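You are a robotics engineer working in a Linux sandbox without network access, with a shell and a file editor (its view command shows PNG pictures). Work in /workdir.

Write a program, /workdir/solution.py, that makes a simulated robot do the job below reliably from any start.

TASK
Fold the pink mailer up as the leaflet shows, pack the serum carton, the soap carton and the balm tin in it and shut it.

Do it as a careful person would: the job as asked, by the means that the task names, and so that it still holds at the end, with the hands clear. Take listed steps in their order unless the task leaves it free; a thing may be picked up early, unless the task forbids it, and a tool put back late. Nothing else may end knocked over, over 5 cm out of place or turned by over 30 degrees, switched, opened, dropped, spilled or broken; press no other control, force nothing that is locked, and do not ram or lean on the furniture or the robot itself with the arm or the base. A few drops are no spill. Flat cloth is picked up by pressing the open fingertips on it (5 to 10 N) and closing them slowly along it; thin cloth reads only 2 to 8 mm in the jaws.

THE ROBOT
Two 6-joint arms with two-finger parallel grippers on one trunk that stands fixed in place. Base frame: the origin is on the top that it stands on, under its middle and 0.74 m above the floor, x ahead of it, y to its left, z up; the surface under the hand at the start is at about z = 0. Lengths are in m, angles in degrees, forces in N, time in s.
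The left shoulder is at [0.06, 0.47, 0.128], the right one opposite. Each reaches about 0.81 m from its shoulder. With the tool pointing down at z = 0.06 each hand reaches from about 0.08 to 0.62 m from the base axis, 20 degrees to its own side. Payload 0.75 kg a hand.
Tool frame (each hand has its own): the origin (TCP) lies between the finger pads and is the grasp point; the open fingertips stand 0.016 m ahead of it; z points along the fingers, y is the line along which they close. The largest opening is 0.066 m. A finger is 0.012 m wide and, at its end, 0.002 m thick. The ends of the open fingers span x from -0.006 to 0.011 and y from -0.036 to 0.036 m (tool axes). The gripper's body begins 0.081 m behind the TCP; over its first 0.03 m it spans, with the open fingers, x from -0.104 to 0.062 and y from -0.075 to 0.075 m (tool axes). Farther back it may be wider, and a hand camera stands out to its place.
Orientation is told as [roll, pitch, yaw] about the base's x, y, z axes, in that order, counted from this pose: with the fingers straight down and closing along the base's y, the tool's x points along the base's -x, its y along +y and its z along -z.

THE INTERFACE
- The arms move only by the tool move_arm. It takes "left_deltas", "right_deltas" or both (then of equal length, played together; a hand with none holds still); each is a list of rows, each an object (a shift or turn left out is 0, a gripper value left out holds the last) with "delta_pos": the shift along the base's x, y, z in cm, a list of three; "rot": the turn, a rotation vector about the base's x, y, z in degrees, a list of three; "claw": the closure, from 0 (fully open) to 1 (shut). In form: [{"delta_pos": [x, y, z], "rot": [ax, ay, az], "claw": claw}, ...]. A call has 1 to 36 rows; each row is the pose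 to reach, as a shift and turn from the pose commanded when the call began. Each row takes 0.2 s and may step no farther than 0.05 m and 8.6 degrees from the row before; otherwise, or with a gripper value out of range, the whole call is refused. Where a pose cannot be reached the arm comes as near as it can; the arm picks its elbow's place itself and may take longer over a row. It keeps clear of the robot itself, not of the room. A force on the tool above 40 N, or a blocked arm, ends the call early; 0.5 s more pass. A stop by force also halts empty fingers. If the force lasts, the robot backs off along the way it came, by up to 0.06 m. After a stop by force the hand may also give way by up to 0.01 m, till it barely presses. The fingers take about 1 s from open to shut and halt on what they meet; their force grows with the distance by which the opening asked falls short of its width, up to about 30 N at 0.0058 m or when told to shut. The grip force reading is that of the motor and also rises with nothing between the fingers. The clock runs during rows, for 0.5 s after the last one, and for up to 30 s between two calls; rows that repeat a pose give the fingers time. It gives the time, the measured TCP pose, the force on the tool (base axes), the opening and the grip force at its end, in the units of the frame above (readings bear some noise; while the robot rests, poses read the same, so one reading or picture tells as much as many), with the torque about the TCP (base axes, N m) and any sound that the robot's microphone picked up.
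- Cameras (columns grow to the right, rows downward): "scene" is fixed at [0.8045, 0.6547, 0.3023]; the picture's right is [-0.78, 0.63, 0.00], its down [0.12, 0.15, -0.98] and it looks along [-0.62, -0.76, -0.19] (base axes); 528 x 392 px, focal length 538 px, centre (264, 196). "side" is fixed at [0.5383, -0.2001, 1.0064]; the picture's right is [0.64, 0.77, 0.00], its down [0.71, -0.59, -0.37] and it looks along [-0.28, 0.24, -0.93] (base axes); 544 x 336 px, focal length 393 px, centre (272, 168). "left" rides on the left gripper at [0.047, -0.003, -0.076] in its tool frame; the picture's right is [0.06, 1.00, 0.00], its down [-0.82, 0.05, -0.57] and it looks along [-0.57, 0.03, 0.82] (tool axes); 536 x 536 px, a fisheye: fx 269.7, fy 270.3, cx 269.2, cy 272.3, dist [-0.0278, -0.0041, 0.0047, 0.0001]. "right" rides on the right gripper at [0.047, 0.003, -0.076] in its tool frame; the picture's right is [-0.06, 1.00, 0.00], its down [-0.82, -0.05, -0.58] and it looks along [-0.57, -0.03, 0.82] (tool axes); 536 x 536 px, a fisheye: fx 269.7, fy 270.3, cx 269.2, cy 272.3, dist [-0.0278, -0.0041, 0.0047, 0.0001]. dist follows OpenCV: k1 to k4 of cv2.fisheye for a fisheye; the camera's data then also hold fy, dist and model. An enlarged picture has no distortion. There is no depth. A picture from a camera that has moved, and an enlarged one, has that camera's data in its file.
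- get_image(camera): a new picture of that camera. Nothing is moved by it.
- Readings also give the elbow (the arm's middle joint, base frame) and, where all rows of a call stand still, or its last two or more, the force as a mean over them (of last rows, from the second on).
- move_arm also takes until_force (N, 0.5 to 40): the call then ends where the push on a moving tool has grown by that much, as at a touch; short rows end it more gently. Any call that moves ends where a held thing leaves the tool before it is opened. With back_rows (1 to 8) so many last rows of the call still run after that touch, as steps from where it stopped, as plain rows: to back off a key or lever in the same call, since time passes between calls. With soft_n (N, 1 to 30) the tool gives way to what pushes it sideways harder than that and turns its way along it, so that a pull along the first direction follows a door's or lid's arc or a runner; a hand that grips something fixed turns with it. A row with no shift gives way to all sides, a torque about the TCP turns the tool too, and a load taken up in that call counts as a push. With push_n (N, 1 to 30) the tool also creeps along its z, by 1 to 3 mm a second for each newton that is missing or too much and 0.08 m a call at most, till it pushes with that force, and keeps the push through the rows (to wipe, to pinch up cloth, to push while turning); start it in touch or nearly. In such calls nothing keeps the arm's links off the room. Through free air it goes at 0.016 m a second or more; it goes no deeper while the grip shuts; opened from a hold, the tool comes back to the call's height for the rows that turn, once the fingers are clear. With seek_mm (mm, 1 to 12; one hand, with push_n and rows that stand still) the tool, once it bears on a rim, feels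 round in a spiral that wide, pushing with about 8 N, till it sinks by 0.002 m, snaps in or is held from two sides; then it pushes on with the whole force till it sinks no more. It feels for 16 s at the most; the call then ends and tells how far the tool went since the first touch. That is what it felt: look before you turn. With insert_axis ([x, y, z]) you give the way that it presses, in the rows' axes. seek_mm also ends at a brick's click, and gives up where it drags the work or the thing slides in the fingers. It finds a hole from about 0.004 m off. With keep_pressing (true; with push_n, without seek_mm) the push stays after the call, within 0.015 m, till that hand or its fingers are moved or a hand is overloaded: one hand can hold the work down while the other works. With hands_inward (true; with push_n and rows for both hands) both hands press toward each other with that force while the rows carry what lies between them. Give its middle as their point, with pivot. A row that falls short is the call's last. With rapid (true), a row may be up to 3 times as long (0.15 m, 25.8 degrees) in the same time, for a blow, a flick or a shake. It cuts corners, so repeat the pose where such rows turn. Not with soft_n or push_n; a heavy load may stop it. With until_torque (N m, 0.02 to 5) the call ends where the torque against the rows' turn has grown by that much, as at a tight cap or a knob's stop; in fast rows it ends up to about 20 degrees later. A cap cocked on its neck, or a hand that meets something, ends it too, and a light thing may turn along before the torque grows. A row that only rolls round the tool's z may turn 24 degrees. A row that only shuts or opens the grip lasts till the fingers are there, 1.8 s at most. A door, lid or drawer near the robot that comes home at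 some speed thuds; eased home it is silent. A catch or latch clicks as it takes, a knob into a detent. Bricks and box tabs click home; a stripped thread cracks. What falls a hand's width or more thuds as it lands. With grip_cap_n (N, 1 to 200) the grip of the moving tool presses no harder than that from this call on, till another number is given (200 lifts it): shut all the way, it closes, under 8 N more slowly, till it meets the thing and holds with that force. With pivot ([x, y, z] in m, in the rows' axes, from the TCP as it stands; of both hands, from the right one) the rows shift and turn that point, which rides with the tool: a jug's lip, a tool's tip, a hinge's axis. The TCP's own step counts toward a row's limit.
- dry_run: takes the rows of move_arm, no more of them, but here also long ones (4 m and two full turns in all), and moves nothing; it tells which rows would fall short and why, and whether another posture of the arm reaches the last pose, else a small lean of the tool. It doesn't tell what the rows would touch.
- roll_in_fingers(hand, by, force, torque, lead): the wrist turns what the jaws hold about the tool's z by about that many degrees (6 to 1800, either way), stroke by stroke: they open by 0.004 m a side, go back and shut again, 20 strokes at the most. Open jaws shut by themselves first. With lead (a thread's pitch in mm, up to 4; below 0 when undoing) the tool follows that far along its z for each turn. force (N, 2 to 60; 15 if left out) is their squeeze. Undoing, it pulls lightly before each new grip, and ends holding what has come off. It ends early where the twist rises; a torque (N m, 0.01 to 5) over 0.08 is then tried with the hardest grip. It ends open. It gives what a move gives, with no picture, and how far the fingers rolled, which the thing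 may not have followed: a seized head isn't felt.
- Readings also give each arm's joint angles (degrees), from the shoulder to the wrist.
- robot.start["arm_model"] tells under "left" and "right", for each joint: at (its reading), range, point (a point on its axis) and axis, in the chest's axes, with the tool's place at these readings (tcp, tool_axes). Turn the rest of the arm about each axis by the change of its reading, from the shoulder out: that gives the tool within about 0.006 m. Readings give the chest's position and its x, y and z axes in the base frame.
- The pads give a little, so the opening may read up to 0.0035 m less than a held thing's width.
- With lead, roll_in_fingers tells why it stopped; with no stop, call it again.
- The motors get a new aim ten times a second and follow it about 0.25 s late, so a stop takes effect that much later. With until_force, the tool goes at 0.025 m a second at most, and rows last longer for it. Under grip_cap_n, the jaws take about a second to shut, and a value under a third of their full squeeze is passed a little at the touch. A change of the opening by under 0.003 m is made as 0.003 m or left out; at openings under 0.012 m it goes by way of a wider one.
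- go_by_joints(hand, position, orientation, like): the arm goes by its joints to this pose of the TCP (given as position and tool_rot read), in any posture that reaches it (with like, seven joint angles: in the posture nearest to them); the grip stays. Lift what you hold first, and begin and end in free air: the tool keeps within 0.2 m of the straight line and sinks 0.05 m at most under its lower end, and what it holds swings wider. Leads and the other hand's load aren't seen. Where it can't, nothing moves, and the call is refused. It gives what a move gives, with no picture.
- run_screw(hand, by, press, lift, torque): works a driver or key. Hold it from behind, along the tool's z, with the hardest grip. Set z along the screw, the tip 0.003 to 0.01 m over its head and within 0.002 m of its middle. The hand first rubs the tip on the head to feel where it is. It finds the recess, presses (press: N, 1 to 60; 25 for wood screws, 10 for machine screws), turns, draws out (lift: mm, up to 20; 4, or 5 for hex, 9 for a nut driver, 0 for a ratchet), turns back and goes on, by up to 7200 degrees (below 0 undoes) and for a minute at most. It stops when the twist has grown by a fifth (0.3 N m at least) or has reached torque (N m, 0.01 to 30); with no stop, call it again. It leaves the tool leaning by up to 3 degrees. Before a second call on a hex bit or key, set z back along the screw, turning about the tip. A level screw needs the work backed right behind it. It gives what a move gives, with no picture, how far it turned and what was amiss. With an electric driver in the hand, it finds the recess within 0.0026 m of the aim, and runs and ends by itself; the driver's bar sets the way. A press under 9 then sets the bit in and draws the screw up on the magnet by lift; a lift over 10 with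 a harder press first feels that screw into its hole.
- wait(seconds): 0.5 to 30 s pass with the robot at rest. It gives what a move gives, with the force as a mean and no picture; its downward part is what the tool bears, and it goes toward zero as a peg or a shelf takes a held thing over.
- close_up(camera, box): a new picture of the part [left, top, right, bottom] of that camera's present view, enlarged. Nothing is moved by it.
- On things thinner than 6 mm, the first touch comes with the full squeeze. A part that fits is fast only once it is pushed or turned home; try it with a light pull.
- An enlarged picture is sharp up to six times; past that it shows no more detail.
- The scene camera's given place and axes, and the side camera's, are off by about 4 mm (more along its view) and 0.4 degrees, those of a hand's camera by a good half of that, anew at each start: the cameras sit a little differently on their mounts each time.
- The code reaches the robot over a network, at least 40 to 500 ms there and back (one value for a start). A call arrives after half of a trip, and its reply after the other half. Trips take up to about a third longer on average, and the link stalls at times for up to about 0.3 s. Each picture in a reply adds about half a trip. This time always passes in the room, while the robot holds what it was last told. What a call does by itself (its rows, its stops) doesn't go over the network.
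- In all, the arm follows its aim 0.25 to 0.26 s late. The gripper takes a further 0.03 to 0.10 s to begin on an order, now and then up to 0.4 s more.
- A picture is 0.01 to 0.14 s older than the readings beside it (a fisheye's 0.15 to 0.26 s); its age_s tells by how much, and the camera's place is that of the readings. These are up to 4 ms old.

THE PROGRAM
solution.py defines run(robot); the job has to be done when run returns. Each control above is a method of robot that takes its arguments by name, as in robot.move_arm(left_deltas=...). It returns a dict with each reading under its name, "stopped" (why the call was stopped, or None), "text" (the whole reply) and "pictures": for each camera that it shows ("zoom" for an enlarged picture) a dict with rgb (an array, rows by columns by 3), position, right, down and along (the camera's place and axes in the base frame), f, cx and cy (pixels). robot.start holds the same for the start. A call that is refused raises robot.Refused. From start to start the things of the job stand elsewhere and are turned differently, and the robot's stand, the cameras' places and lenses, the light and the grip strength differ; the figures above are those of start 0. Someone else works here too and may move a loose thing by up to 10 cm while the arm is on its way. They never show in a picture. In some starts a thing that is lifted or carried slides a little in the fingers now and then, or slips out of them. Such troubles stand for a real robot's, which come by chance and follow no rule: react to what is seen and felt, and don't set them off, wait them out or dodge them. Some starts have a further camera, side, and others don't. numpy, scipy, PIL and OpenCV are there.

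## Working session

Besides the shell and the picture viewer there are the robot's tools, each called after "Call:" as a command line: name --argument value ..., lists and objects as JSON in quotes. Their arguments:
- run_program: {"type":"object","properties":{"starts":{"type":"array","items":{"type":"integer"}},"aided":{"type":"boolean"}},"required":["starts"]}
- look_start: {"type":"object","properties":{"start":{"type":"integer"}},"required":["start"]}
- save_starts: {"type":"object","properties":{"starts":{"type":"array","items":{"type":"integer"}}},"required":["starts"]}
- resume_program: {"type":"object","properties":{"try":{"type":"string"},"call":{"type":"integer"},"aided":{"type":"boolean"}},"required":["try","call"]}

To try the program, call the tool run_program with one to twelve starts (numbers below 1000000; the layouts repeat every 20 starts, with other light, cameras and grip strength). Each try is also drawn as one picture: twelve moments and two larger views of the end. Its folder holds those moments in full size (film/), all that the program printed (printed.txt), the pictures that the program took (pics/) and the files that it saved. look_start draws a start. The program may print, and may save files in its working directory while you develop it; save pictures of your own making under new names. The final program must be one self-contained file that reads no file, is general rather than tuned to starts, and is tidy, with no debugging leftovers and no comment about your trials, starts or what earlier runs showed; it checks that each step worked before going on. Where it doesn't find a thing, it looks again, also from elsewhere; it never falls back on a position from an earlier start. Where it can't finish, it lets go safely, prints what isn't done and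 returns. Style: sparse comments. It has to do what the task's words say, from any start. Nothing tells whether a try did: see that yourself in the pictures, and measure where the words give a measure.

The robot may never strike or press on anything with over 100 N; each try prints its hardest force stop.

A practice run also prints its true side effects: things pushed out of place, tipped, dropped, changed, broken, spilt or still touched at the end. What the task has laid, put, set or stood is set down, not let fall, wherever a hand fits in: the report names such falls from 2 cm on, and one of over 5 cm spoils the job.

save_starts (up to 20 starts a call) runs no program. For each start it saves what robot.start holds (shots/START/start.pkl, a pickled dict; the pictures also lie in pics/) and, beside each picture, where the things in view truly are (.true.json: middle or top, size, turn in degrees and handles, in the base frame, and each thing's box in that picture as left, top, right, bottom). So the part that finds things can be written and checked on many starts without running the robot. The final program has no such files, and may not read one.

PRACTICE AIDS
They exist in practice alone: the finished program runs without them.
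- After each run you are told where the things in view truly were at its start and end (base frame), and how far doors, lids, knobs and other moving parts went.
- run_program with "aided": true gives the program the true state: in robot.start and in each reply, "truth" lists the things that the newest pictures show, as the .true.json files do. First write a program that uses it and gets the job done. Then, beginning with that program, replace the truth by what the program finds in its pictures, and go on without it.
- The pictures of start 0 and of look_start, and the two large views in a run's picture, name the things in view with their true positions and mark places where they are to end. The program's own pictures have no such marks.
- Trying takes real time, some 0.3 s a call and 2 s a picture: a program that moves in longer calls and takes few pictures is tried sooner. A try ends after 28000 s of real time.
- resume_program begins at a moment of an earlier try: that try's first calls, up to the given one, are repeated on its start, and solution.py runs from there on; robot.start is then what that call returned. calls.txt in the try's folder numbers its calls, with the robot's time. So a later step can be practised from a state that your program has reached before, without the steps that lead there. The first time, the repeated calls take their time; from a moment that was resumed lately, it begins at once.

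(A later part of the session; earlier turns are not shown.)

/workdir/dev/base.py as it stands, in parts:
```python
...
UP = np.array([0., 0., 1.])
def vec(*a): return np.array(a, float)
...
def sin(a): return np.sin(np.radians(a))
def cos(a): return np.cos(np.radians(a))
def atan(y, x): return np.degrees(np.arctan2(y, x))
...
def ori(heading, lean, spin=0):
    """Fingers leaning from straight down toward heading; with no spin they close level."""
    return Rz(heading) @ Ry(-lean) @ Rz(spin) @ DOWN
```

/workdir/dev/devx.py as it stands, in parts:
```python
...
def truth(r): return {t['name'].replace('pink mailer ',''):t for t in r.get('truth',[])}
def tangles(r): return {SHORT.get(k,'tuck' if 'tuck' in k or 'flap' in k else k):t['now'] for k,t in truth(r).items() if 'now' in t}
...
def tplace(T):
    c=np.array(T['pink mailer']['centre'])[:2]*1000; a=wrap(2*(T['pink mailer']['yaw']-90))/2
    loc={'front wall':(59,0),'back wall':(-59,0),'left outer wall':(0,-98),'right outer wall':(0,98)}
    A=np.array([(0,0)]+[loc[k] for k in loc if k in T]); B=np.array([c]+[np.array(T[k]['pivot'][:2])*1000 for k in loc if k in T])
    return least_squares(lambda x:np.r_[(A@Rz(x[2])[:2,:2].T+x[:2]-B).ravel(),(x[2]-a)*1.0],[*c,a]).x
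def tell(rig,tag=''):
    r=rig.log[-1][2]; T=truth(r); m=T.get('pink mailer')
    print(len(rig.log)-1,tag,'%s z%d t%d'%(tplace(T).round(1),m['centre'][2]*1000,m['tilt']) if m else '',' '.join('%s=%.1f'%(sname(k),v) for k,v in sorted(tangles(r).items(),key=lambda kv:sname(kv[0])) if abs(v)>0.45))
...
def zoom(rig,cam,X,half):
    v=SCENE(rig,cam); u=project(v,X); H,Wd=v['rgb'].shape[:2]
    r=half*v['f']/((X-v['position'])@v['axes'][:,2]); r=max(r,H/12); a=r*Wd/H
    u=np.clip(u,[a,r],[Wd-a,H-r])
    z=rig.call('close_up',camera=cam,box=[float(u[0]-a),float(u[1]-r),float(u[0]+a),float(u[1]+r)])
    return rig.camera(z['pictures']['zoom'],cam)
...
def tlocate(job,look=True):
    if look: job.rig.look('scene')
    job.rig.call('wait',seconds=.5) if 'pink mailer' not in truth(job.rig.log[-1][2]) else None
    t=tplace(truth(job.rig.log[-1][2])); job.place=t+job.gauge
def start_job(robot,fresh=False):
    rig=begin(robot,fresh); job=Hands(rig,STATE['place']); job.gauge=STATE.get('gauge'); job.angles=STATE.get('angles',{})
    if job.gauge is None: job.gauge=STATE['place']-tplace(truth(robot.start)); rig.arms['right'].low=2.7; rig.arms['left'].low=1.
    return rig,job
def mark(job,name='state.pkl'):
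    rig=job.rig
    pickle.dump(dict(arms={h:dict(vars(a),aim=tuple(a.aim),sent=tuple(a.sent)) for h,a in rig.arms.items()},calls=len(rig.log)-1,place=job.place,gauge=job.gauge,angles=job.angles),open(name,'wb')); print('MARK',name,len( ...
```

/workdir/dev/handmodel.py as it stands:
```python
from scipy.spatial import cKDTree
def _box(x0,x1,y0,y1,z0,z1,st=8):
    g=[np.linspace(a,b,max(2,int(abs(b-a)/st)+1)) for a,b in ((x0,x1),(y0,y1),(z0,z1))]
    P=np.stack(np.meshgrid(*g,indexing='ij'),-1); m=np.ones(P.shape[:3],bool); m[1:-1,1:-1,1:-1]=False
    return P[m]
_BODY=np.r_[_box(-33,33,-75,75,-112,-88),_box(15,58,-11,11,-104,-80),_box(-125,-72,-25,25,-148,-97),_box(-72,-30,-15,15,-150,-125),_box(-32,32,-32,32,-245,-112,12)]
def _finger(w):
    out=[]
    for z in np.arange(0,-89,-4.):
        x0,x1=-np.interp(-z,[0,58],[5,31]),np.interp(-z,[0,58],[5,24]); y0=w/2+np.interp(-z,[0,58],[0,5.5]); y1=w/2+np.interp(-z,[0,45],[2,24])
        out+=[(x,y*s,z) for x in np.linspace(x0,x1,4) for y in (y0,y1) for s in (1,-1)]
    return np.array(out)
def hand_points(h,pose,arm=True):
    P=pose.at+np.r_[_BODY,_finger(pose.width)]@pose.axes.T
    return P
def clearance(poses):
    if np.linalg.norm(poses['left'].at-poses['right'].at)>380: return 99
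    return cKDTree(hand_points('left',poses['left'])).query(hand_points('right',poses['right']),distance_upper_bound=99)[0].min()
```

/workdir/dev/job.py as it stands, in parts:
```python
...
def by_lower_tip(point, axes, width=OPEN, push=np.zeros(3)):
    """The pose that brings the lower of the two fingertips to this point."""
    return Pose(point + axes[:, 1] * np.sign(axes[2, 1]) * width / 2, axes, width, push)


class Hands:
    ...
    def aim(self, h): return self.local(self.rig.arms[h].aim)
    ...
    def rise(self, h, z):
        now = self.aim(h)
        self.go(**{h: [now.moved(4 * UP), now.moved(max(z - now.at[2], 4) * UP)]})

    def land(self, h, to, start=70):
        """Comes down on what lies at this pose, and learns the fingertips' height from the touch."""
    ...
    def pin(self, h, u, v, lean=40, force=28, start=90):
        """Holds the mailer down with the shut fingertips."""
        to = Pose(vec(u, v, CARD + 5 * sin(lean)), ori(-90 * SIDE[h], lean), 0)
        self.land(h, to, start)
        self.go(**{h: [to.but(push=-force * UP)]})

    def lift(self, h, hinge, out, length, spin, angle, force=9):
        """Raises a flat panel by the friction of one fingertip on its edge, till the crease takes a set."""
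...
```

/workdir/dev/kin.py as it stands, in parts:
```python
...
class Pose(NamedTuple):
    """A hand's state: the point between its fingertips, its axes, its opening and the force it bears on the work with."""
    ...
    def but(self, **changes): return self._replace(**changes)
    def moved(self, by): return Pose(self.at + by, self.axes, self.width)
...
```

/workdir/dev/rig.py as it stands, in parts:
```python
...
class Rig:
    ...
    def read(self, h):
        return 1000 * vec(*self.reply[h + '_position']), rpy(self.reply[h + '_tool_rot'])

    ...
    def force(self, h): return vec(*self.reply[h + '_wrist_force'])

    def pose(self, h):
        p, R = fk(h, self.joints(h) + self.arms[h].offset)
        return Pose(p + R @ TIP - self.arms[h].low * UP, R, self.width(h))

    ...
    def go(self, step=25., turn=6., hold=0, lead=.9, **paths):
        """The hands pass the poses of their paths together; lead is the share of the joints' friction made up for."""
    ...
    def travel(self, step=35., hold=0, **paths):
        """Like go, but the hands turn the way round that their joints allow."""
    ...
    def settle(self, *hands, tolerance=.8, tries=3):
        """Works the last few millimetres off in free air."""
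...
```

Call:
run_program --starts '[4]' --aided true

```text
start 4: the program ran to its end; ended at 33 s after 18 calls; force stops 0; side effects: mailer is still touched; picture: runs/026_start4/film.png
truly, at the start (base frame, m): pink mailer middle [0.277, -0.128, 0.002], turned 93.0 degrees; serum carton middle [0.198, 0.23, 0.024], turned 88.0 degrees; pink mailer inside top [0.273, -0.128, 0.003], turned 93.0 degrees; soap carton middle [0.268, 0.228, 0.02], turned 81.0 degrees; balm tin middle [0.341, 0.213, 0.02], turned 85.0 degrees; pink mailer right outer wall middle [0.27, 0.001, 0.002], turned to -0.0 degrees (shut 90.0, open 0.0); pink mailer right front ear middle [0.358, -0.001, 0.002], turned to -0.0 degrees (shut 90.0, open 0.0); pink mailer front wall middle [0.366, -0.122, 0.002], turned to 0.0 degrees (shut 90.0, open 0.0); pink mailer right wall top middle [0.268, 0.035, 0.002], turned to 0.0 degrees (shut 90.0, open 0.0); pink mailer right back ear middle [0.182, -0.012, 0.002], turned to 0.0 degrees (shut 90.0, open 0.0); pink mailer back wall middle [0.188, -0.133, 0.002], turned to -0.0 degrees (shut 90.0, open 0.0); pink mailer right inner wall middle [0.266, 0.068, 0.002], turned to 0.0 degrees (shut 90.0, open 0.0); order board middle [0.27, 0.224, 0.005], turned 85.0 degrees; pink mailer left outer wall middle [0.285, -0.256, 0.002], turned to -0.0 degrees (shut 90.0, open 0.0); pink mailer right lid wing middle [0.093, -0.029, 0.002], turned to 0.0 degrees (shut 90.0, open 0.0); pink mailer left front ear middle [0.373, -0.243, 0.002], turned to -0.0 degrees (shut 90.0, open 0.0)
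truly, at the end (base frame, m): pink mailer middle [0.274, -0.129, 0.002], turned 92.0 degrees; serum carton middle [0.198, 0.23, 0.024], turned 88.0 degrees; pink mailer inside top [0.27, -0.129, 0.003], turned 92.0 degrees; soap carton middle [0.268, 0.228, 0.02], turned 81.0 degrees; balm tin middle [0.341, 0.213, 0.02], turned 85.0 degrees; pink mailer right outer wall middle [0.27, 0.0, 0.002], turned to 0.0 degrees (shut 90.0, open 0.0); pink mailer front wall middle [0.363, -0.126, 0.002], turned to 0.0 degrees (shut 90.0, open 0.0); pink mailer back wall middle [0.184, -0.132, 0.002], turned to 0.0 degrees (shut 90.0, open 0.0); pink mailer right back ear middle [0.182, -0.01, 0.002], turned to 0.0 degrees (shut 90.0, open 0.0); pink mailer right front ear middle [0.358, -0.005, 0.002], turned to 0.0 degrees (shut 90.0, open 0.0); pink mailer right wall top middle [0.269, 0.034, 0.002], turned to -0.0 degrees (shut 90.0, open 0.0); pink mailer right inner wall middle [0.268, 0.067, 0.002], turned to -0.0 degrees (shut 90.0, open 0.0); pink mailer lid middle [0.097, -0.134, 0.002], turned to -0.0 degrees (shut 90.0, open 0.0); pink mailer right lid wing middle [0.092, -0.025, 0.002], turned to 0.0 degrees (shut 90.0, open 0.0); pink mailer left front ear middle [0.366, -0.247, 0.002], turned to 0.0 degrees (shut 90.0, open 0.0); pink mailer left outer wall middle [0.278, -0.258, 0.002], turned to 0.5 degrees (shut 90.0, open 0.0)
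truly, parts that move: pink mailer right outer wall turns from 90 (shut) to 0 (open) degrees: -0 at the start, -0 to -0 on the way, 0 at the end; pink mailer right front ear turns from 90 (shut) to 0 (open) degrees: -0 at the start, -0 to -0 on the way, 0 at the end; pink mailer front wall turns from 90 (shut) to 0 (open) degrees: 0 at the start, 0 to 0 on the way, 0 at the end; pink mailer right wall top turns from 90 (shut) to 0 (open) degrees: 0 at the start, 0 to 0 on the way, -0 at the end; pink mailer right back ear turns from 90 (shut) to 0 (open) degrees: 0 at the start, 0 to 0 on the way, 0 at the end; pink mailer back wall turns from 90 (shut) to 0 (open) degrees: -0 at the start, -0 to -0 on the way, 0 at the end; pink mailer right inner wall turns from 90 (shut) to 0 (open) degrees: 0 at the start, 0 to 0 on the way, -0 at the end; pink mailer left outer wall turns from 90 (shut) to 0 (open) degrees: -0 at the start, -0 to 0.5 on the way, 0.5 at the end
land left 1.3 [ 0.7 -0.8  4.4]; 9 pinned [ 277.  -127.6    3.4] z2 t0 
land right 2.6 [-0.9 -1.1  6.5]; 16 bite [98.8 39.2  3.2] [4.4 0.8 2. ] [ 277.  -127.4    3.4] z2 t0 
17 top [ 2.4  2.6 -0.1] [ 274.  -128.8    1.8] z2 t0 ou-=0.5
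18 lifted [ 274.  -128.8    1.8] z2 t0 ou-=0.5
MARK state.pkl 18
```

```bash
cd /workdir; cat > dev/f2.py <<'E'
def trial(job,h,hinge,out,length,spin,lean,width,bite,force,groups):
    rig=job.rig
    axes=ori(atan(-out[1],-out[0]),lean,spin)
    def at(a, r, force=0., down=0.):
        way = out * cos(a) + UP * sin(a)
        return by_lower_tip(hinge + r * way - down * UP, axes, width, -force * way - 2 * down * UP)
    job.land(h,at(0,length+5),start=20)
    job.go(step=3, **{h: [at(0, length + 5, 0, .8), at(0, length - bite, 0, .8)]})
    job.go(lead=0, **{h: [at(0, length - bite, f, .8) for f in (force / 2, force)]})
    print('\nlean',lean,'w',width,'bite',bite,'f',force)
    def show(z):
        p,Q,w,_=job.pose(h); t=tplace(truth(rig.reply))+job.gauge-job.place; p=p-Q[:,1]*np.sign(Q[2,1])*w/2-hinge
        print('  ',z,'r %.1f a %.1f'%(np.hypot(p[0],p[2]),atan(p[2],p[0])),rig.force(h),'%.1f'%(tangles(rig.reply).get('front',0)),t[[0,2]])
    show(0)
    for g in groups:
        job.go(lead=0,**{h:[at(a,length-bite,force) for a in g]}); show(g[-1])
    job.go(step=8,**{h:[at(20,length+20)]})
    tlocate(job,False)
def run(robot):
    rig,job=start_job(robot,True)
    try:
        job.pin('left',-22,45); tlocate(job); job.tell('pinned')
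        a=('right',vec(59,40,0),vec(1,0,0),61.3,90)
        job.travel(right=[by_lower_tip(vec(125,40,70),ori(180,10,90))])
        for c in [(8,42,3,9),(8,66,3,9),(8,42,3,9),(4,66,3,9)]:
            trial(job,*a,*c,[[1,2.5,4,5.5,7],[10,14],[18,22],[26,30]])
        trial(job,*a,8,42,3,9,[[1,2.5,4,5.5,7,10,14,18,22,26,30],[34,38],[42,46]])
    finally: mark(job); pickle.dump(rig.log,open('log.pkl','wb'))
E
./mk f2.py '009*'
```

```text
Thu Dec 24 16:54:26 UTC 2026
```

Call:
run_program --starts '[4]' --aided true

```text
start 4: the program ran to its end; ended at 88 s after 66 calls; force stops 0; side effects: mailer is still touched; picture: runs/027_start4/film.png
truly, at the start (base frame, m): pink mailer middle [0.277, -0.128, 0.002], turned 93.0 degrees; serum carton middle [0.198, 0.23, 0.024], turned 88.0 degrees; pink mailer inside top [0.273, -0.128, 0.003], turned 93.0 degrees; soap carton middle [0.268, 0.228, 0.02], turned 81.0 degrees; balm tin middle [0.341, 0.213, 0.02], turned 85.0 degrees; pink mailer right outer wall middle [0.27, 0.001, 0.002], turned to -0.0 degrees (shut 90.0, open 0.0); pink mailer right front ear middle [0.358, -0.001, 0.002], turned to -0.0 degrees (shut 90.0, open 0.0); pink mailer front wall middle [0.366, -0.122, 0.002], turned to 0.0 degrees (shut 90.0, open 0.0); pink mailer right wall top middle [0.268, 0.035, 0.002], turned to 0.0 degrees (shut 90.0, open 0.0); pink mailer right back ear middle [0.182, -0.012, 0.002], turned to 0.0 degrees (shut 90.0, open 0.0); pink mailer back wall middle [0.188, -0.133, 0.002], turned to -0.0 degrees (shut 90.0, open 0.0); pink mailer right inner wall middle [0.266, 0.068, 0.002], turned to 0.0 degrees (shut 90.0, open 0.0); order board middle [0.27, 0.224, 0.005], turned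 85.0 degrees; pink mailer left outer wall middle [0.285, -0.256, 0.002], turned to -0.0 degrees (shut 90.0, open 0.0); pink mailer right lid wing middle [0.093, -0.029, 0.002], turned to 0.0 degrees (shut 90.0, open 0.0); pink mailer left front ear middle [0.373, -0.243, 0.002], turned to -0.0 degrees (shut 90.0, open 0.0)
truly, at the end (base frame, m): pink mailer middle [0.259, -0.132, 0.002], turned 85.0 degrees; serum carton middle [0.198, 0.23, 0.024], turned 88.0 degrees; pink mailer inside top [0.255, -0.132, 0.003], turned 85.0 degrees; soap carton middle [0.268, 0.228, 0.02], turned 81.0 degrees; balm tin middle [0.341, 0.213, 0.02], turned 85.0 degrees; pink mailer front wall middle [0.348, -0.141, 0.002], turned to 0.0 degrees (shut 90.0, open 0.0); pink mailer right outer wall middle [0.271, -0.004, 0.002], turned to 0.0 degrees (shut 90.0, open 0.0); pink mailer back wall middle [0.17, -0.124, 0.002], turned to 0.0 degrees (shut 90.0, open 0.0); pink mailer right back ear middle [0.183, -0.003, 0.002], turned to 0.0 degrees (shut 90.0, open 0.0); pink mailer right front ear middle [0.358, -0.02, 0.002], turned to 0.0 degrees (shut 90.0, open 0.0); pink mailer right wall top middle [0.274, 0.03, 0.002], turned to -0.0 degrees (shut 90.0, open 0.0); pink mailer right inner wall middle [0.277, 0.063, 0.002], turned to -0.0 degrees (shut 90.0, open 0.0); pink mailer lid middle [0.082, -0.115, 0.002], turned to -0.0 degrees (shut 90.0, open 0.0); pink mailer right lid wing middle [0.092, -0.006, 0.002], turned to 0.0 degrees (shut 90.0, open 0.0); pink mailer left front ear middle [0.335, -0.261, 0.002], turned to 0.0 degrees (shut 90.0, open 0.0); pink mailer left outer wall middle [0.247, -0.261, 0.002], turned to 0.9 degrees (shut 90.0, open 0.0)
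truly, parts that move: pink mailer right outer wall turns from 90 (shut) to 0 (open) degrees: -0 at the start, -0 to -0 on the way, 0 at the end; pink mailer right front ear turns from 90 (shut) to 0 (open) degrees: -0 at the start, -0 to -0 on the way, 0 at the end; pink mailer front wall turns from 90 (shut) to 0 (open) degrees: 0 at the start, 0 to 8.9 on the way, 0 at the end; pink mailer right wall top turns from 90 (shut) to 0 (open) degrees: 0 at the start, 0 to 0 on the way, -0 at the end; pink mailer right back ear turns from 90 (shut) to 0 (open) degrees: 0 at the start, 0 to 0 on the way, 0 at the end; pink mailer back wall turns from 90 (shut) to 0 (open) degrees: -0 at the start, -0 to 0.1 on the way, 0 at the end; pink mailer right inner wall turns from 90 (shut) to 0 (open) degrees: 0 at the start, 0 to 0 on the way, -0 at the end; pink mailer left outer wall turns from 90 (shut) to 0 (open) degrees: -0 at the start, -0 to 0.9 on the way, 0.9 at the end
land left 1.2 [ 1.6 -0.8  7.9]; 9 pinned [ 277.2 -127.8    3.2] z2 t0 
land right 2.8 [-1.6 -1.2  9.6]; 
lean 8 w 42 bite 3 f 9
   0 r 60.2 a -0.1 [4.7 2.2 2.6] 0.0 [-0.2  0.2]
   7 r 59.1 a 0.1 [ 4.8  2.9 -1.2] 0.1 [-1.2 -0.2]
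   14 r 58.1 a 3.9 [ 7.   4.1 -2.7] 3.5 [-2.2 -0.9]
   22 r 56.8 a 9.7 [ 7.   2.1 -2.7] 8.6 [-4.4 -1.7]
   30 r 45.4 a 22.5 [ 1.9  2.3 -0.4] 0.0 [-5.2 -2. ]
land right 2.5 [ 0.  -0.5  7.8]; 
lean 8 w 66 bite 3 f 9
   0 r 60.1 a 0.3 [3.8 1.5 2.4] 0.0 [0. 0.]
   7 r 59.0 a 0.6 [ 5.8  1.5 -1.1] 0.1 [-1.  -0.6]
   14 r 58.5 a 3.2 [ 7.3  2.2 -3.1] 2.7 [-2.  -1.2]
   22 r 57.7 a 9.5 [ 7.7  2.3 -2.6] 8.5 [-3.  -1.7]
   30 r 46.1 a 22.6 [ 0.2  2.3 -0.9] 0.0 [-3.2 -1.5]
land right 3.0 [ 0.8 -0.5  7. ]; 
lean 8 w 42 bite 3 f 9
   0 r 60.0 a 0.0 [4.3 1.3 3. ] -0.0 [0. 0.]
   7 r 59.4 a 0.1 [ 6.4  2.6 -2.8] 0.2 [-1.  -0.6]
   14 r 58.2 a 3.6 [ 7.   2.4 -1.5] 3.3 [-2.6 -1.3]
   22 r 57.4 a 9.1 [ 7.4  1.6 -2.7] 8.4 [-3.8 -2. ]
   30 r 45.8 a 24.4 [ 1.8  1.8 -1.5] 0.0 [-3.8 -2. ]
land right 2.7 [-1.1 -0.5  9.6]; 
lean 4 w 66 bite 3 f 9
   0 r 62.7 a -0.2 [5.2 1.4 4.5] 0.0 [0. 0.]
   7 r 59.3 a 0.2 [ 7.3  0.9 -1.3] 0.1 [-0.8 -0.3]
   14 r 58.1 a 3.2 [ 6.4  2.2 -2.3] 3.0 [-2. -1.]
   22 r 57.9 a 9.8 [ 7.9  2.4 -2.9] 8.9 [-3.2 -1.5]
   30 r 44.9 a 22.8 [ 1.1  1.6 -0.6] 0.0 [-3.4 -1.6]
land right 2.7 [-1.  -1.6 11.3]; 
lean 8 w 42 bite 3 f 9
   0 r 61.0 a -0.1 [5.5 1.7 4. ] 0.0 [0. 0.]
   30 r 45.9 a 23.4 [ 2.   1.6 -0.2] 0.0 [-2.8 -1.6]
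   38 r 47.7 a 31.7 [ 1.5  1.8 -0.4] 0.0 [-2.8 -1.6]
   46 r 46.6 a 40.1 [ 1.7  2.8 -0.5] 0.0 [-2.8 -1.6]
MARK state.pkl 66
```

```bash
cd /workdir; python3 - <<'E'
s=open('dev/f2.py').read()
s=s.replace("bite,force,groups)","bite,force,groups,lead=0)").replace("job.go(lead=0,**{h:[at(a,length-bite,force) for a in g]})","job.go(lead=lead,step=40,**{h:[at(a,length-bite,force) for a in g]})")
i=s.index("        for c in"); j=s.index("    finally")
s=s[:i]+'''        trial(job,*a,8,42,3,9,[[14,30],[30]])
        trial(job,*a,8,42,3,9,[[8,16,24,30],[30]])
        trial(job,*a,8,42,3,13,[[14,30],[30]])
        trial(job,*a,8,42,3,13,[[8,16,24],[24]],.9)
        trial(job,*a,8,42,3,9,[[8,16],[16],[16],[16],[16],[16]])
        trial(job,*a,8,42,3,15,[[8,16],[16],[16],[16],[16],[16]])
        trial(job,*a,0+3,66,3,13,[[14,30],[30]])
        trial(job,*a,16,42,3,13,[[14,30],[30]])
'''+s[j:]
open('dev/f2.py','w').write(s)
E
./mk f2.py '009*'
```

```text
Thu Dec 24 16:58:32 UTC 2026
```

Call:
run_program --starts '[4]' --aided true

```text
start 4: the program ran to its end; ended at 112 s after 94 calls; force stops 0; side effects: mailer is still touched; picture: runs/028_start4/film.png
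truly, at the start (base frame, m): pink mailer middle [0.277, -0.128, 0.002], turned 93.0 degrees; serum carton middle [0.198, 0.23, 0.024], turned 88.0 degrees; pink mailer inside top [0.273, -0.128, 0.003], turned 93.0 degrees; soap carton middle [0.268, 0.228, 0.02], turned 81.0 degrees; balm tin middle [0.341, 0.213, 0.02], turned 85.0 degrees; pink mailer right outer wall middle [0.27, 0.001, 0.002], turned to -0.0 degrees (shut 90.0, open 0.0); pink mailer right front ear middle [0.358, -0.001, 0.002], turned to -0.0 degrees (shut 90.0, open 0.0); pink mailer front wall middle [0.366, -0.122, 0.002], turned to 0.0 degrees (shut 90.0, open 0.0); pink mailer right wall top middle [0.268, 0.035, 0.002], turned to 0.0 degrees (shut 90.0, open 0.0); pink mailer right back ear middle [0.182, -0.012, 0.002], turned to 0.0 degrees (shut 90.0, open 0.0); pink mailer back wall middle [0.188, -0.133, 0.002], turned to -0.0 degrees (shut 90.0, open 0.0); pink mailer right inner wall middle [0.266, 0.068, 0.002], turned to 0.0 degrees (shut 90.0, open 0.0); order board middle [0.27, 0.224, 0.005], turned 85.0 degrees; pink mailer left outer wall middle [0.285, -0.256, 0.002], turned to -0.0 degrees (shut 90.0, open 0.0); pink mailer right lid wing middle [0.093, -0.029, 0.002], turned to 0.0 degrees (shut 90.0, open 0.0); pink mailer left front ear middle [0.373, -0.243, 0.002], turned to -0.0 degrees (shut 90.0, open 0.0)
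truly, at the end (base frame, m): pink mailer middle [0.25, -0.132, 0.002], turned 81.0 degrees; serum carton middle [0.198, 0.23, 0.024], turned 88.0 degrees; pink mailer inside top [0.246, -0.132, 0.003], turned 81.0 degrees; soap carton middle [0.268, 0.228, 0.02], turned 81.0 degrees; balm tin middle [0.341, 0.213, 0.02], turned 85.0 degrees; pink mailer front wall middle [0.339, -0.146, 0.002], turned to 0.0 degrees (shut 90.0, open 0.0); pink mailer right outer wall middle [0.27, -0.005, 0.002], turned to 0.0 degrees (shut 90.0, open 0.0); pink mailer back wall middle [0.162, -0.119, 0.002], turned to 0.1 degrees (shut 90.0, open 0.0); pink mailer right back ear middle [0.181, 0.001, 0.002], turned to 0.0 degrees (shut 90.0, open 0.0); pink mailer right front ear middle [0.356, -0.026, 0.002], turned to 0.0 degrees (shut 90.0, open 0.0); pink mailer right wall top middle [0.275, 0.029, 0.002], turned to -0.0 degrees (shut 90.0, open 0.0); pink mailer right inner wall middle [0.28, 0.062, 0.002], turned to -0.0 degrees (shut 90.0, open 0.0); pink mailer lid middle [0.075, -0.106, 0.002], turned to -0.1 degrees (shut 90.0, open 0.0); pink mailer right lid wing middle [0.09, 0.003, 0.002], turned to -0.0 degrees (shut 90.0, open 0.0); pink mailer left front ear middle [0.319, -0.265, 0.002], turned to 0.0 degrees (shut 90.0, open 0.0); pink mailer left outer wall middle [0.231, -0.26, 0.002], turned to 0.9 degrees (shut 90.0, open 0.0)
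truly, parts that move: pink mailer right outer wall turns from 90 (shut) to 0 (open) degrees: -0 at the start, -0 to 0.4 on the way, 0 at the end; pink mailer right front ear turns from 90 (shut) to 0 (open) degrees: -0 at the start, -0 to -0 on the way, 0 at the end; pink mailer front wall turns from 90 (shut) to 0 (open) degrees: 0 at the start, 0 to 6.3 on the way, 0 at the end; pink mailer right wall top turns from 90 (shut) to 0 (open) degrees: 0 at the start, 0 to 0 on the way, -0 at the end; pink mailer right back ear turns from 90 (shut) to 0 (open) degrees: 0 at the start, 0 to 0 on the way, 0 at the end; pink mailer back wall turns from 90 (shut) to 0 (open) degrees: -0 at the start, -0 to 0.1 on the way, 0.1 at the end; pink mailer right inner wall turns from 90 (shut) to 0 (open) degrees: 0 at the start, 0 to 0 on the way, -0 at the end; pink mailer left outer wall turns from 90 (shut) to 0 (open) degrees: -0 at the start, -0 to 0.9 on the way, 0.9 at the end
land left 1.3 [0.1 2.4 5.8]; 9 pinned [ 277.  -127.8    3.4] z2 t0 
land right 2.5 [-0.8 -0.4 10.8]; 
lean 8 w 42 bite 3 f 9
   0 r 60.0 a 0.3 [4.6 1.  0.8] 0.0 [0.  0.1]
   30 r 44.5 a 22.7 [ 0.8  2.5 -0.6] 0.0 [-4.  -1.6]
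   30 r 43.8 a 23.4 [1.9 1.1 0. ] 0.0 [-4.  -1.6]
land right 2.8 [-0.9 -0.4 11. ]; 
lean 8 w 42 bite 3 f 9
   0 r 59.7 a -0.1 [5.7 1.5 4.6] -0.0 [ 0.  -0.1]
   30 r 44.5 a 22.7 [ 0.8  1.5 -0.8] 0.0 [-3.8 -1.5]
   30 r 44.1 a 23.7 [ 1.5 -0.4 -1. ] 0.0 [-3.8 -1.5]
land right 2.6 [-0.2  0.2  7.5]; 
lean 8 w 42 bite 3 f 13
   0 r 61.1 a 0.2 [5.4 1.  5. ] 0.0 [-0.  0.]
   30 r 52.5 a 17.0 [2.4 2.6 0.1] 0.0 [-4.  -1.7]
   30 r 40.5 a 22.7 [ 2.1  1.8 -0.8] 0.0 [-4.  -1.7]
land right 2.7 [-0.5 -0.7  8.9]; 
lean 8 w 42 bite 3 f 13
   0 r 60.7 a 0.3 [6.4 1.8 4.1] 0.0 [0. 0.]
   24 r 45.3 a 23.2 [-0.4  2.8 -0.9] 0.0 [-2.2 -0.9]
   24 r 45.8 a 23.2 [ 0.9  2.1 -0.9] 0.0 [-2.2 -0.9]
land right 2.7 [-0.1 -0.4  8.1]; 
lean 8 w 42 bite 3 f 9
   0 r 62.7 a 0.2 [5.6 2.  4.2] 0.0 [0. 0.]
   16 r 59.0 a 6.0 [ 7.8  2.3 -2.1] 5.5 [-1.2 -0.8]
   16 r 59.0 a 6.2 [ 7.5  2.6 -2.2] 5.7 [-1.4 -0.9]
   16 r 59.0 a 6.4 [ 6.8  2.  -3.8] 5.8 [-1.6 -0.9]
   16 r 58.9 a 6.5 [ 6.4  1.9 -3. ] 6.0 [-1.6 -0.9]
   16 r 59.0 a 6.8 [ 6.3  1.8 -1.8] 6.1 [-1.8 -0.9]
   16 r 59.0 a 6.9 [ 5.9  2.1 -2.3] 6.3 [-1.8 -0.9]
land right 2.6 [ 0.9 -1.1  8.6]; 
lean 8 w 42 bite 3 f 15
   0 r 60.0 a 0.1 [6.9 0.2 3.6] -0.0 [0. 0.]
   16 r 58.3 a 4.5 [10.3  2.6 -2.3] 4.3 [-2.2 -0.9]
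   16 r 58.2 a 4.7 [ 9.   2.2 -2.8] 4.4 [-2.4 -1.1]
   16 r 58.2 a 4.8 [ 9.2  1.9 -2.4] 4.5 [-2.4 -1.1]
   16 r 58.1 a 5.0 [ 9.1  2.  -2.1] 4.7 [-2.6 -1.1]
   16 r 58.2 a 5.2 [ 8.5  1.8 -2.9] 4.8 [-2.6 -1.3]
   16 r 58.1 a 5.3 [ 8.4  2.3 -2.8] 4.9 [-2.6 -1.3]
land right 2.3 [-1.4 -2.5 11.6]; 
lean 3 w 66 bite 3 f 13
   0 r 61.3 a 0.3 [ 5.4 -1.1  6.3] 0.0 [0. 0.]
   30 r 42.2 a 21.5 [-0.3  0.9 -0.8] 0.0 [-3.2 -1.6]
   30 r 39.3 a 23.7 [ 0.1  1.1 -1.1] 0.0 [-3.2 -1.6]
land right 3.1 [ 1.5 -0.9  9.5]; 
lean 16 w 42 bite 3 f 13
   0 r 59.8 a 0.1 [6.8 0.4 4.9] -0.0 [0. 0.]
   30 r 48.0 a 19.2 [ 2.   1.8 -0.9] 0.0 [-4.8 -2.1]
   30 r 40.2 a 24.4 [ 2.3  2.3 -0.9] 0.0 [-4.8 -2.1]
MARK state.pkl 94
```

```bash
cd /workdir; python3 - <<'E'
s=open('dev/f2.py').read()
s=s.replace("p=p-Q[:,1]*np.sign(Q[2,1])*w/2-hinge","p=p-Q[:,1]*np.sign(Q[2,1])*w/2-hinge; p[0]=p@out").replace("get('front',0)","get(job.part,-9)")
i=s.index("def run(robot)")
s=s[:i]+'''def run(robot):
    rig,job=start_job(robot,True)
    try:
        job.pin('left',85,50); tlocate(job); job.tell('pinned')
        a=('right',vec(85,-94.5,0),vec(0,-1,0),55.8,-90); job.part=('front ear',-1)
        job.travel(right=[by_lower_tip(vec(85,-160,70),ori(90,10,-90))])
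        for f in (4,6,9,12):
            trial(job,*a,8,42,3,f,[[4,10,16,22],[28],[34]])
        job.rise('left',20); job.pin('left',0,50,start=20); tlocate(job)
        a=('right',vec(0,-162.5,0),vec(0,-1,0),62.7,-90); job.part=('inner',-1)
        for f in (6,9,12):
            trial(job,*a,8,42,3,f,[[4,10,16,22],[30],[38],[46]])
        job.rise('right',40)
        to=Pose(vec(0,-130,3),ori(90,0,-90),0); job.land('right',to,30)
        for N in (0,10,20):
            for d in (25,-25,0):
                job.go(step=5,lead=0,right=[job.aim('right').but(push=-N*UP,at=vec(*job.aim('right').at[:2],3+(N==0)*5)),to.moved(vec(d,0,(N==0)*5)).but(push=-N*UP)]); print(N,d,job.pose('right').at,rig.force('right'),tplace(truth(rig.reply)))
        job.rise('left',30); job.go(right=[to.but(push=-12*UP)])
        for d in (20,40,0):
            job.go(step=5,right=[to.moved(vec(0,-d,0)).but(push=-12*UP)]); print('drag',d,job.pose('right').at,rig.force('right'),tplace(truth(rig.reply)))
    finally: mark(job); pickle.dump(rig.log,open('log.pkl','wb'))
'''
open('dev/f2.py','w').write(s)
E
./mk f2.py '009*';python3 dev/sim.py 2>&1 | grep -a '!!\|dry\|rror\|Stuck'
```

```text
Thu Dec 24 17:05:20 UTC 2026
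dry ok 98 calls 114 s
```

Call:
run_program --starts '[4]' --aided true

```text
start 4: the program ran to its end; ended at 143 s after 112 calls; force stops 0; side effects: mailer left side is still touched; picture: runs/029_start4/film.png
truly, at the start (base frame, m): pink mailer middle [0.277, -0.128, 0.002], turned 93.0 degrees; serum carton middle [0.198, 0.23, 0.024], turned 88.0 degrees; pink mailer inside top [0.273, -0.128, 0.003], turned 93.0 degrees; soap carton middle [0.268, 0.228, 0.02], turned 81.0 degrees; balm tin middle [0.341, 0.213, 0.02], turned 85.0 degrees; pink mailer right outer wall middle [0.27, 0.001, 0.002], turned to -0.0 degrees (shut 90.0, open 0.0); pink mailer right front ear middle [0.358, -0.001, 0.002], turned to -0.0 degrees (shut 90.0, open 0.0); pink mailer front wall middle [0.366, -0.122, 0.002], turned to 0.0 degrees (shut 90.0, open 0.0); pink mailer right wall top middle [0.268, 0.035, 0.002], turned to 0.0 degrees (shut 90.0, open 0.0); pink mailer right back ear middle [0.182, -0.012, 0.002], turned to 0.0 degrees (shut 90.0, open 0.0); pink mailer back wall middle [0.188, -0.133, 0.002], turned to -0.0 degrees (shut 90.0, open 0.0); pink mailer right inner wall middle [0.266, 0.068, 0.002], turned to 0.0 degrees (shut 90.0, open 0.0); order board middle [0.27, 0.224, 0.005], turned 85.0 degrees; pink mailer left outer wall middle [0.285, -0.256, 0.002], turned to -0.0 degrees (shut 90.0, open 0.0); pink mailer right lid wing middle [0.093, -0.029, 0.002], turned to 0.0 degrees (shut 90.0, open 0.0); pink mailer left front ear middle [0.373, -0.243, 0.002], turned to -0.0 degrees (shut 90.0, open 0.0)
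truly, at the end (base frame, m): pink mailer middle [0.302, -0.125, 0.002], turned 98.0 degrees; serum carton middle [0.198, 0.23, 0.024], turned 88.0 degrees; pink mailer inside top [0.298, -0.126, 0.003], turned 98.0 degrees; soap carton middle [0.268, 0.228, 0.02], turned 81.0 degrees; balm tin middle [0.341, 0.213, 0.02], turned 85.0 degrees; pink mailer left outer wall middle [0.32, -0.253, 0.002], turned to -0.1 degrees (shut 90.0, open 0.0); pink mailer left wall top middle [0.324, -0.287, 0.002], turned to 4.5 degrees (shut 90.0, open 0.0); pink mailer left back ear middle [0.231, -0.257, 0.002], turned to 0.4 degrees (shut 90.0, open 0.0); pink mailer left inner wall middle [0.329, -0.32, 0.004], turned to 0.2 degrees (shut 90.0, open 0.0); pink mailer right outer wall middle [0.285, 0.002, 0.002], turned to -0.0 degrees (shut 90.0, open 0.0); pink mailer right back ear middle [0.199, -0.017, 0.002], turned to 0.0 degrees (shut 90.0, open 0.0); pink mailer back wall middle [0.213, -0.138, 0.002], turned to 0.0 degrees (shut 90.0, open 0.0); pink mailer right wall top middle [0.28, 0.036, 0.002], turned to 0.0 degrees (shut 90.0, open 0.0); pink mailer left front ear middle [0.406, -0.233, 0.007], turned to 11.2 degrees (shut 90.0, open 0.0); pink mailer right front ear middle [0.373, 0.007, 0.002], turned to 0.0 degrees (shut 90.0, open 0.0); pink mailer front wall middle [0.391, -0.113, 0.002], turned to 0.2 degrees (shut 90.0, open 0.0)
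truly, parts that move: pink mailer right outer wall turns from 90 (shut) to 0 (open) degrees: -0 at the start, -0 to -0 on the way, -0 at the end; pink mailer right front ear turns from 90 (shut) to 0 (open) degrees: -0 at the start, -0 to -0 on the way, 0 at the end; pink mailer front wall turns from 90 (shut) to 0 (open) degrees: 0 at the start, 0 to 0.2 on the way, 0.2 at the end; pink mailer right wall top turns from 90 (shut) to 0 (open) degrees: 0 at the start, 0 to 0 on the way, 0 at the end; pink mailer right back ear turns from 90 (shut) to 0 (open) degrees: 0 at the start, 0 to 0 on the way, 0 at the end; pink mailer back wall turns from 90 (shut) to 0 (open) degrees: -0 at the start, -0 to 0.1 on the way, 0 at the end; pink mailer right inner wall turns from 90 (shut) to 0 (open) degrees: 0 at the start, 0 to 0 on the way, -0 at the end; pink mailer left outer wall turns from 90 (shut) to 0 (open) degrees: -0 at the start, -0.1 to 5.5 on the way, -0.1 at the end
0 [ 0.  -0.1]
   28 r 53.9 a 18.5 [ 0.9 -1.5 -1.8] 18.6 [ 0.  -0.1]
   34 r 53.8 a 23.3 [ 1.4 -3.2 -1.4] 23.0 [ 0.  -0.1]
land right 2.8 [-0.3  0.6  9. ]; 
lean 8 w 42 bite 3 f 9
   0 r 52.6 a 0.2 [-1.2 -3.7  0.7] 6.1 [-0.  0.]
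   22 r 51.3 a 15.2 [ 1.  -1.7 -1.1] 20.4 [-0.  0.]
   28 r 51.4 a 20.4 [ 1.2 -1.8 -2.3] 25.1 [-0.  0.]
   34 r 51.1 a 25.5 [ 1.  -1.5 -2.6] 29.9 [-0.  0.]
land right 2.7 [-0.2 -1.3 10.7]; 
lean 8 w 42 bite 3 f 12
   0 r 51.8 a 0.6 [-2.2 -5.9  0.9] 8.0 [-0.4 -0.2]
   22 r 50.7 a 15.0 [ 1.2 -2.9 -1.4] 21.7 [-0.4 -0.1]
   28 r 50.3 a 20.4 [ 1.1 -2.8 -0.4] 26.9 [-0.6 -0.2]
   34 r 49.9 a 25.1 [ 1.3 -1.7 -1. ] 31.3 [-0.6 -0.2]
land left 1.3 [ 0.5 -2.   9.1]; land right 2.4 [-0.8 -0.7 11.9]; 
lean 8 w 42 bite 3 f 6
   0 r 66.7 a -0.1 [ -4.9 -12.1  14.7] 0.0 [0. 0.]
   22 r 62.7 a 17.3 [ 1.4 -4.  -1.5] 3.3 [0. 0.]
   30 r 63.5 a 24.0 [ 1.9 -5.4 -0.5] 6.0 [0. 0.]
   38 r 64.1 a 29.8 [ 1.8 -5.6 -0.4] 9.1 [-0.  0.]
   46 r 63.7 a 36.3 [ 0.2 -6.3  0.3] 15.0 [-0.2  0. ]
land right 2.4 [-0.9 -1.2 13.8]; 
lean 8 w 42 bite 3 f 9
   0 r 61.5 a 0.1 [-0.4 -5.6  3.4] -1.3 [0. 0.]
   22 r 62.7 a 17.0 [ 2.1 -3.7 -0.7] 3.5 [-0.2 -0.2]
   30 r 63.2 a 23.6 [ 1.3 -5.3 -0.2] 6.8 [-0.2 -0.2]
   38 r 63.7 a 29.7 [ 1.7 -7.2  0.4] 10.0 [-0.2 -0.2]
   46 r 63.5 a 36.3 [ 0.3 -6.3  1.4] 14.8 [-0.2 -0.2]
land right 2.2 [-2.3 -0.9 15.6]; 
lean 8 w 42 bite 3 f 12
   0 r 64.3 a 0.3 [-2.9 -8.3  9.4] -0.2 [0. 0.]
   22 r 61.6 a 17.3 [ 1.4 -4.4 -1.6] 4.4 [0. 0.]
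   30 r 62.2 a 23.9 [ 2.1 -4.9 -0.3] 7.5 [0. 0.]
   38 r 62.4 a 31.1 [ 1.2 -5.6  0.8] 11.1 [0. 0.]
   46 r 62.0 a 37.0 [ 2.1 -6.9  0.7] 14.8 [0. 0.]
land right 1.9 [-0.7 -1.1 12.7]; 0 25 [  22.6 -130.     9.2] [-0.5 -0.9  0.4] [ 275.  -125.2    3.5]
0 -25 [ -21.2 -129.9    8.3] [ 1.4  0.8 -1. ] [ 275.  -125.2    3.5]
0 0 [  -1.6 -130.3    8.5] [-1.4 -2.1  0. ] [ 275.  -125.2    3.5]
10 25 [  13.2 -128.8    3.1] [-9.4 -3.7 13.3] [ 278.  -124.8    5.2]
10 -25 [ -17.6 -131.5    2.8] [ 4.8 -0.4  4.5] [ 276. -125.    4.]
10 0 [ -13.  -131.9    2.9] [-12.5  -5.8  16.8] [ 278.  -124.8    5.2]
20 25 [   7.2 -130.7    2.8] [-16.   -7.8  26.7] [ 286.  -123.     9.9]
20 -25 [ -16.1 -133.7    2.7] [7.3 1.4 7.9] [ 282.8 -123.6    8.2]
20 0 [ -15.8 -134.6    2.4] [-15.6  -8.7  26. ] [ 282.8 -123.6    8.2]
drag 20 [  -1.7 -147.5    3. ] [0.4 3.9 4.9] [ 296.8 -135.8    8.5]
drag 40 [  -1.1 -167.6    3.2] [0.7 4.  5.5] [ 299.6 -155.2    7.9]
drag 0 [   2.7 -137.3    2.9] [-2.3 -6.4 12.9] [ 302.4 -125.2    7.9]
MARK state.pkl 112
```

```bash
cd /workdir; cat > dev/f1.py <<'E'
def run(robot):
    rig,job=start_job(robot,True)
    try:
        job.pin('left',85,50); tlocate(job); job.tell('pinned')
        job.lift('right',vec(85,-94.5,0),vec(0,-1,0),55.8,-90,62,7); job.tell('lifted')
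        job.rise('left',20); job.pin('left',30,45,start=20); tlocate(job)
        axes=ori(90,45,-90)
        def at(a,v,r=46): return by_lower_tip(vec(59+r*cos(a),v,r*sin(a)),axes)
        job.go(step=15,right=[at(50,-170).but(at=at(0,-170).at+40*UP),at(5,-165)]); rig.settle('right')
        job.go(step=6,right=[at(3,-140),at(2,-100),at(2,-84)]); job.tell('wedged %s %s'%(job.pose('right').at-job.aim('right').at,rig.force('right')))
        for a in (10,20,30,20,10,20,30,40,50,40):
            job.go(step=3,right=[at(a,-84)]); job.tell('%d %s %s'%(a,job.pose('right').at-job.aim('right').at,rig.force('right')))
        zoom(rig,'scene',vec(350,-200,30),110)
        job.go(step=8,right=[at(30,-84),at(20,-100),at(15,-170)]); job.tell('out')
        for a in (10,20,30,20,10):
            job.go(step=3,right=[at(a,-170)]); job.tell('%d %s %s'%(a,job.pose('right').at-job.aim('right').at,rig.force('right')))
    finally: mark(job); pickle.dump(rig.log,open('log.pkl','wb'))
E
./mk f1.py '009*';python3 dev/sim.py 2>&1 | grep -a '!!\|dry\|rror\|Stuck'
```

```text
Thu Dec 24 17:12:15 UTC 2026
dry ok 39 calls 51 s
```

Call:
run_program --starts '[4]' --aided true

```text
start 4: the program ran to its end; ended at 66 s after 46 calls; force stops 0; side effects: mailer is still touched; picture: runs/030_start4/film.png
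truly, at the start (base frame, m): pink mailer middle [0.277, -0.128, 0.002], turned 93.0 degrees; serum carton middle [0.198, 0.23, 0.024], turned 88.0 degrees; pink mailer inside top [0.273, -0.128, 0.003], turned 93.0 degrees; soap carton middle [0.268, 0.228, 0.02], turned 81.0 degrees; balm tin middle [0.341, 0.213, 0.02], turned 85.0 degrees; pink mailer right outer wall middle [0.27, 0.001, 0.002], turned to -0.0 degrees (shut 90.0, open 0.0); pink mailer right front ear middle [0.358, -0.001, 0.002], turned to -0.0 degrees (shut 90.0, open 0.0); pink mailer front wall middle [0.366, -0.122, 0.002], turned to 0.0 degrees (shut 90.0, open 0.0); pink mailer right wall top middle [0.268, 0.035, 0.002], turned to 0.0 degrees (shut 90.0, open 0.0); pink mailer right back ear middle [0.182, -0.012, 0.002], turned to 0.0 degrees (shut 90.0, open 0.0); pink mailer back wall middle [0.188, -0.133, 0.002], turned to -0.0 degrees (shut 90.0, open 0.0); pink mailer right inner wall middle [0.266, 0.068, 0.002], turned to 0.0 degrees (shut 90.0, open 0.0); order board middle [0.27, 0.224, 0.005], turned 85.0 degrees; pink mailer left outer wall middle [0.285, -0.256, 0.002], turned to -0.0 degrees (shut 90.0, open 0.0); pink mailer right lid wing middle [0.093, -0.029, 0.002], turned to 0.0 degrees (shut 90.0, open 0.0); pink mailer left front ear middle [0.373, -0.243, 0.002], turned to -0.0 degrees (shut 90.0, open 0.0)
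truly, at the end (base frame, m): pink mailer middle [0.272, -0.125, 0.002], turned 91.0 degrees; serum carton middle [0.198, 0.23, 0.024], turned 88.0 degrees; pink mailer inside top [0.268, -0.125, 0.003], turned 91.0 degrees; soap carton middle [0.268, 0.228, 0.02], turned 81.0 degrees; balm tin middle [0.341, 0.213, 0.02], turned 85.0 degrees; pink mailer left front ear middle [0.361, -0.245, 0.002], turned to 0.1 degrees (shut 90.0, open 0.0); pink mailer front wall middle [0.361, -0.124, 0.002], turned to 0.8 degrees (shut 90.0, open 0.0); pink mailer right outer wall middle [0.27, 0.004, 0.002], turned to 0.0 degrees (shut 90.0, open 0.0); pink mailer right front ear middle [0.359, -0.003, 0.002], turned to 0.0 degrees (shut 90.0, open 0.0); pink mailer right wall top middle [0.27, 0.038, 0.002], turned to -0.0 degrees (shut 90.0, open 0.0); pink mailer left wall top middle [0.273, -0.288, 0.002], turned to -0.0 degrees (shut 90.0, open 0.0); pink mailer left outer wall middle [0.273, -0.254, 0.002], turned to 0.7 degrees (shut 90.0, open 0.0); pink mailer left inner wall middle [0.273, -0.321, 0.003], turned to -0.0 degrees (shut 90.0, open 0.0); pink mailer back wall middle [0.182, -0.126, 0.002], turned to 0.0 degrees (shut 90.0, open 0.0); pink mailer right back ear middle [0.182, -0.005, 0.002], turned to 0.0 degrees (shut 90.0, open 0.0); pink mailer right inner wall middle [0.27, 0.071, 0.002], turned to -0.0 degrees (shut 90.0, open 0.0)
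truly, parts that move: pink mailer right outer wall turns from 90 (shut) to 0 (open) degrees: -0 at the start, -0 to -0 on the way, 0 at the end; pink mailer right front ear turns from 90 (shut) to 0 (open) degrees: -0 at the start, -0 to -0 on the way, 0 at the end; pink mailer front wall turns from 90 (shut) to 0 (open) degrees: 0 at the start, 0 to 1.7 on the way, 0.8 at the end; pink mailer right wall top turns from 90 (shut) to 0 (open) degrees: 0 at the start, 0 to 0 on the way, -0 at the end; pink mailer right back ear turns from 90 (shut) to 0 (open) degrees: 0 at the start, 0 to 0 on the way, 0 at the end; pink mailer back wall turns from 90 (shut) to 0 (open) degrees: -0 at the start, -0 to -0 on the way, 0 at the end; pink mailer right inner wall turns from 90 (shut) to 0 (open) degrees: 0 at the start, 0 to 0 on the way, -0 at the end; pink mailer left outer wall turns from 90 (shut) to 0 (open) degrees: -0 at the start, -0 to 0.8 on the way, 0.7 at the end
land left 1.2 [0.2 0.2 5.2]; 9 pinned [ 277.  -127.8    3.4] z2 t0 
land right 2.7 [-0.9 -0.5 11.4]; 16 bite [  84.8 -126.6    3.4] [-2.2 -4.8  1.2] [ 277.  -127.6    3.4] z2 t0 
17 top [-0.2 -0.7  0.4] [ 277.  -127.6    3.4] z2 t0 
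18 lifted [ 277.  -127.6    3.4] z2 t0 
land left 1.2 [0.5 1.5 6.7]; 29 wedged [  9.7 -11.9   2.1] [-2.3 -8.6  7.1] [ 272.  -124.8    0.6] z2 t0 ou-=0.8
30 10 [ 10.1 -11.7  -2.4] [ 5.2 -4.5 -1.9] [ 272.  -124.8    0.6] z2 t0 front=1.7 ou-=0.8
31 20 [-1.5  0.7 -2.2] [ 1.6  0.5 -0.7] [ 272.  -124.8    0.6] z2 t0 front=0.8 ou-=0.8
32 30 [-0.6 -0.3 -2.4] [ 2.8  1.5 -1.7] [ 272.  -124.8    0.6] z2 t0 front=0.8 ou-=0.8
33 20 [ 0.7  0.9 -0.6] [-1.7 -1.   0.9] [ 272.  -124.8    0.6] z2 t0 front=0.8 ou-=0.8
34 10 [ 0.2 -0.  -0.4] [-1.9 -1.   0.9] [ 272.  -124.8    0.6] z2 t0 front=0.8 ou-=0.8
35 20 [ 0.8 -0.9 -1.5] [ 1.6 -0.1 -1.8] [ 272.  -124.8    0.6] z2 t0 front=0.8 ou-=0.8
36 30 [-0.3 -0.9 -2. ] [ 1.7  1.  -1.5] [ 272.  -124.8    0.6] z2 t0 front=0.8 ou-=0.8
37 40 [-0.1 -0.4 -1.9] [ 1.9  1.  -0.5] [ 272.  -124.8    0.6] z2 t0 front=0.8 ou-=0.8
38 50 [-0.1 -0.6 -2. ] [ 2.7  0.6 -1. ] [ 272.  -124.8    0.6] z2 t0 front=0.8 ou-=0.8
39 40 [-0.7  0.6 -0.4] [-2.3 -1.1  0.4] [ 272.  -124.8    0.6] z2 t0 front=0.8 ou-=0.8
41 out [ 272.  -124.8    0.6] z2 t0 front=0.8 ou-=0.7
42 10 [ 0.6 -0.9 -0.9] [-0.2 -0.4  1. ] [ 272.  -124.8    0.6] z2 t0 front=0.8 ou-=0.7
43 20 [ 0.  -0.2 -1.2] [ 1.1 -0.7 -0.8] [ 272.  -124.8    0.6] z2 t0 front=0.8 ou-=0.7
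44 30 [-0.5 -0.1 -1.5] [ 2.8  0.5 -1.1] [ 272.  -124.8    0.6] z2 t0 front=0.8 ou-=0.7
45 20 [-0.1  1.1 -0.4] [-1.8  0.7  0.5] [ 272.  -124.8    0.6] z2 t0 front=0.8 ou-=0.7
46 10 [-0.2  0.4 -0.1] [-2.2 -0.1  1.1] [ 272.  -124.8    0.6] z2 t0 front=0.8 ou-=0.7
MARK state.pkl 46
```

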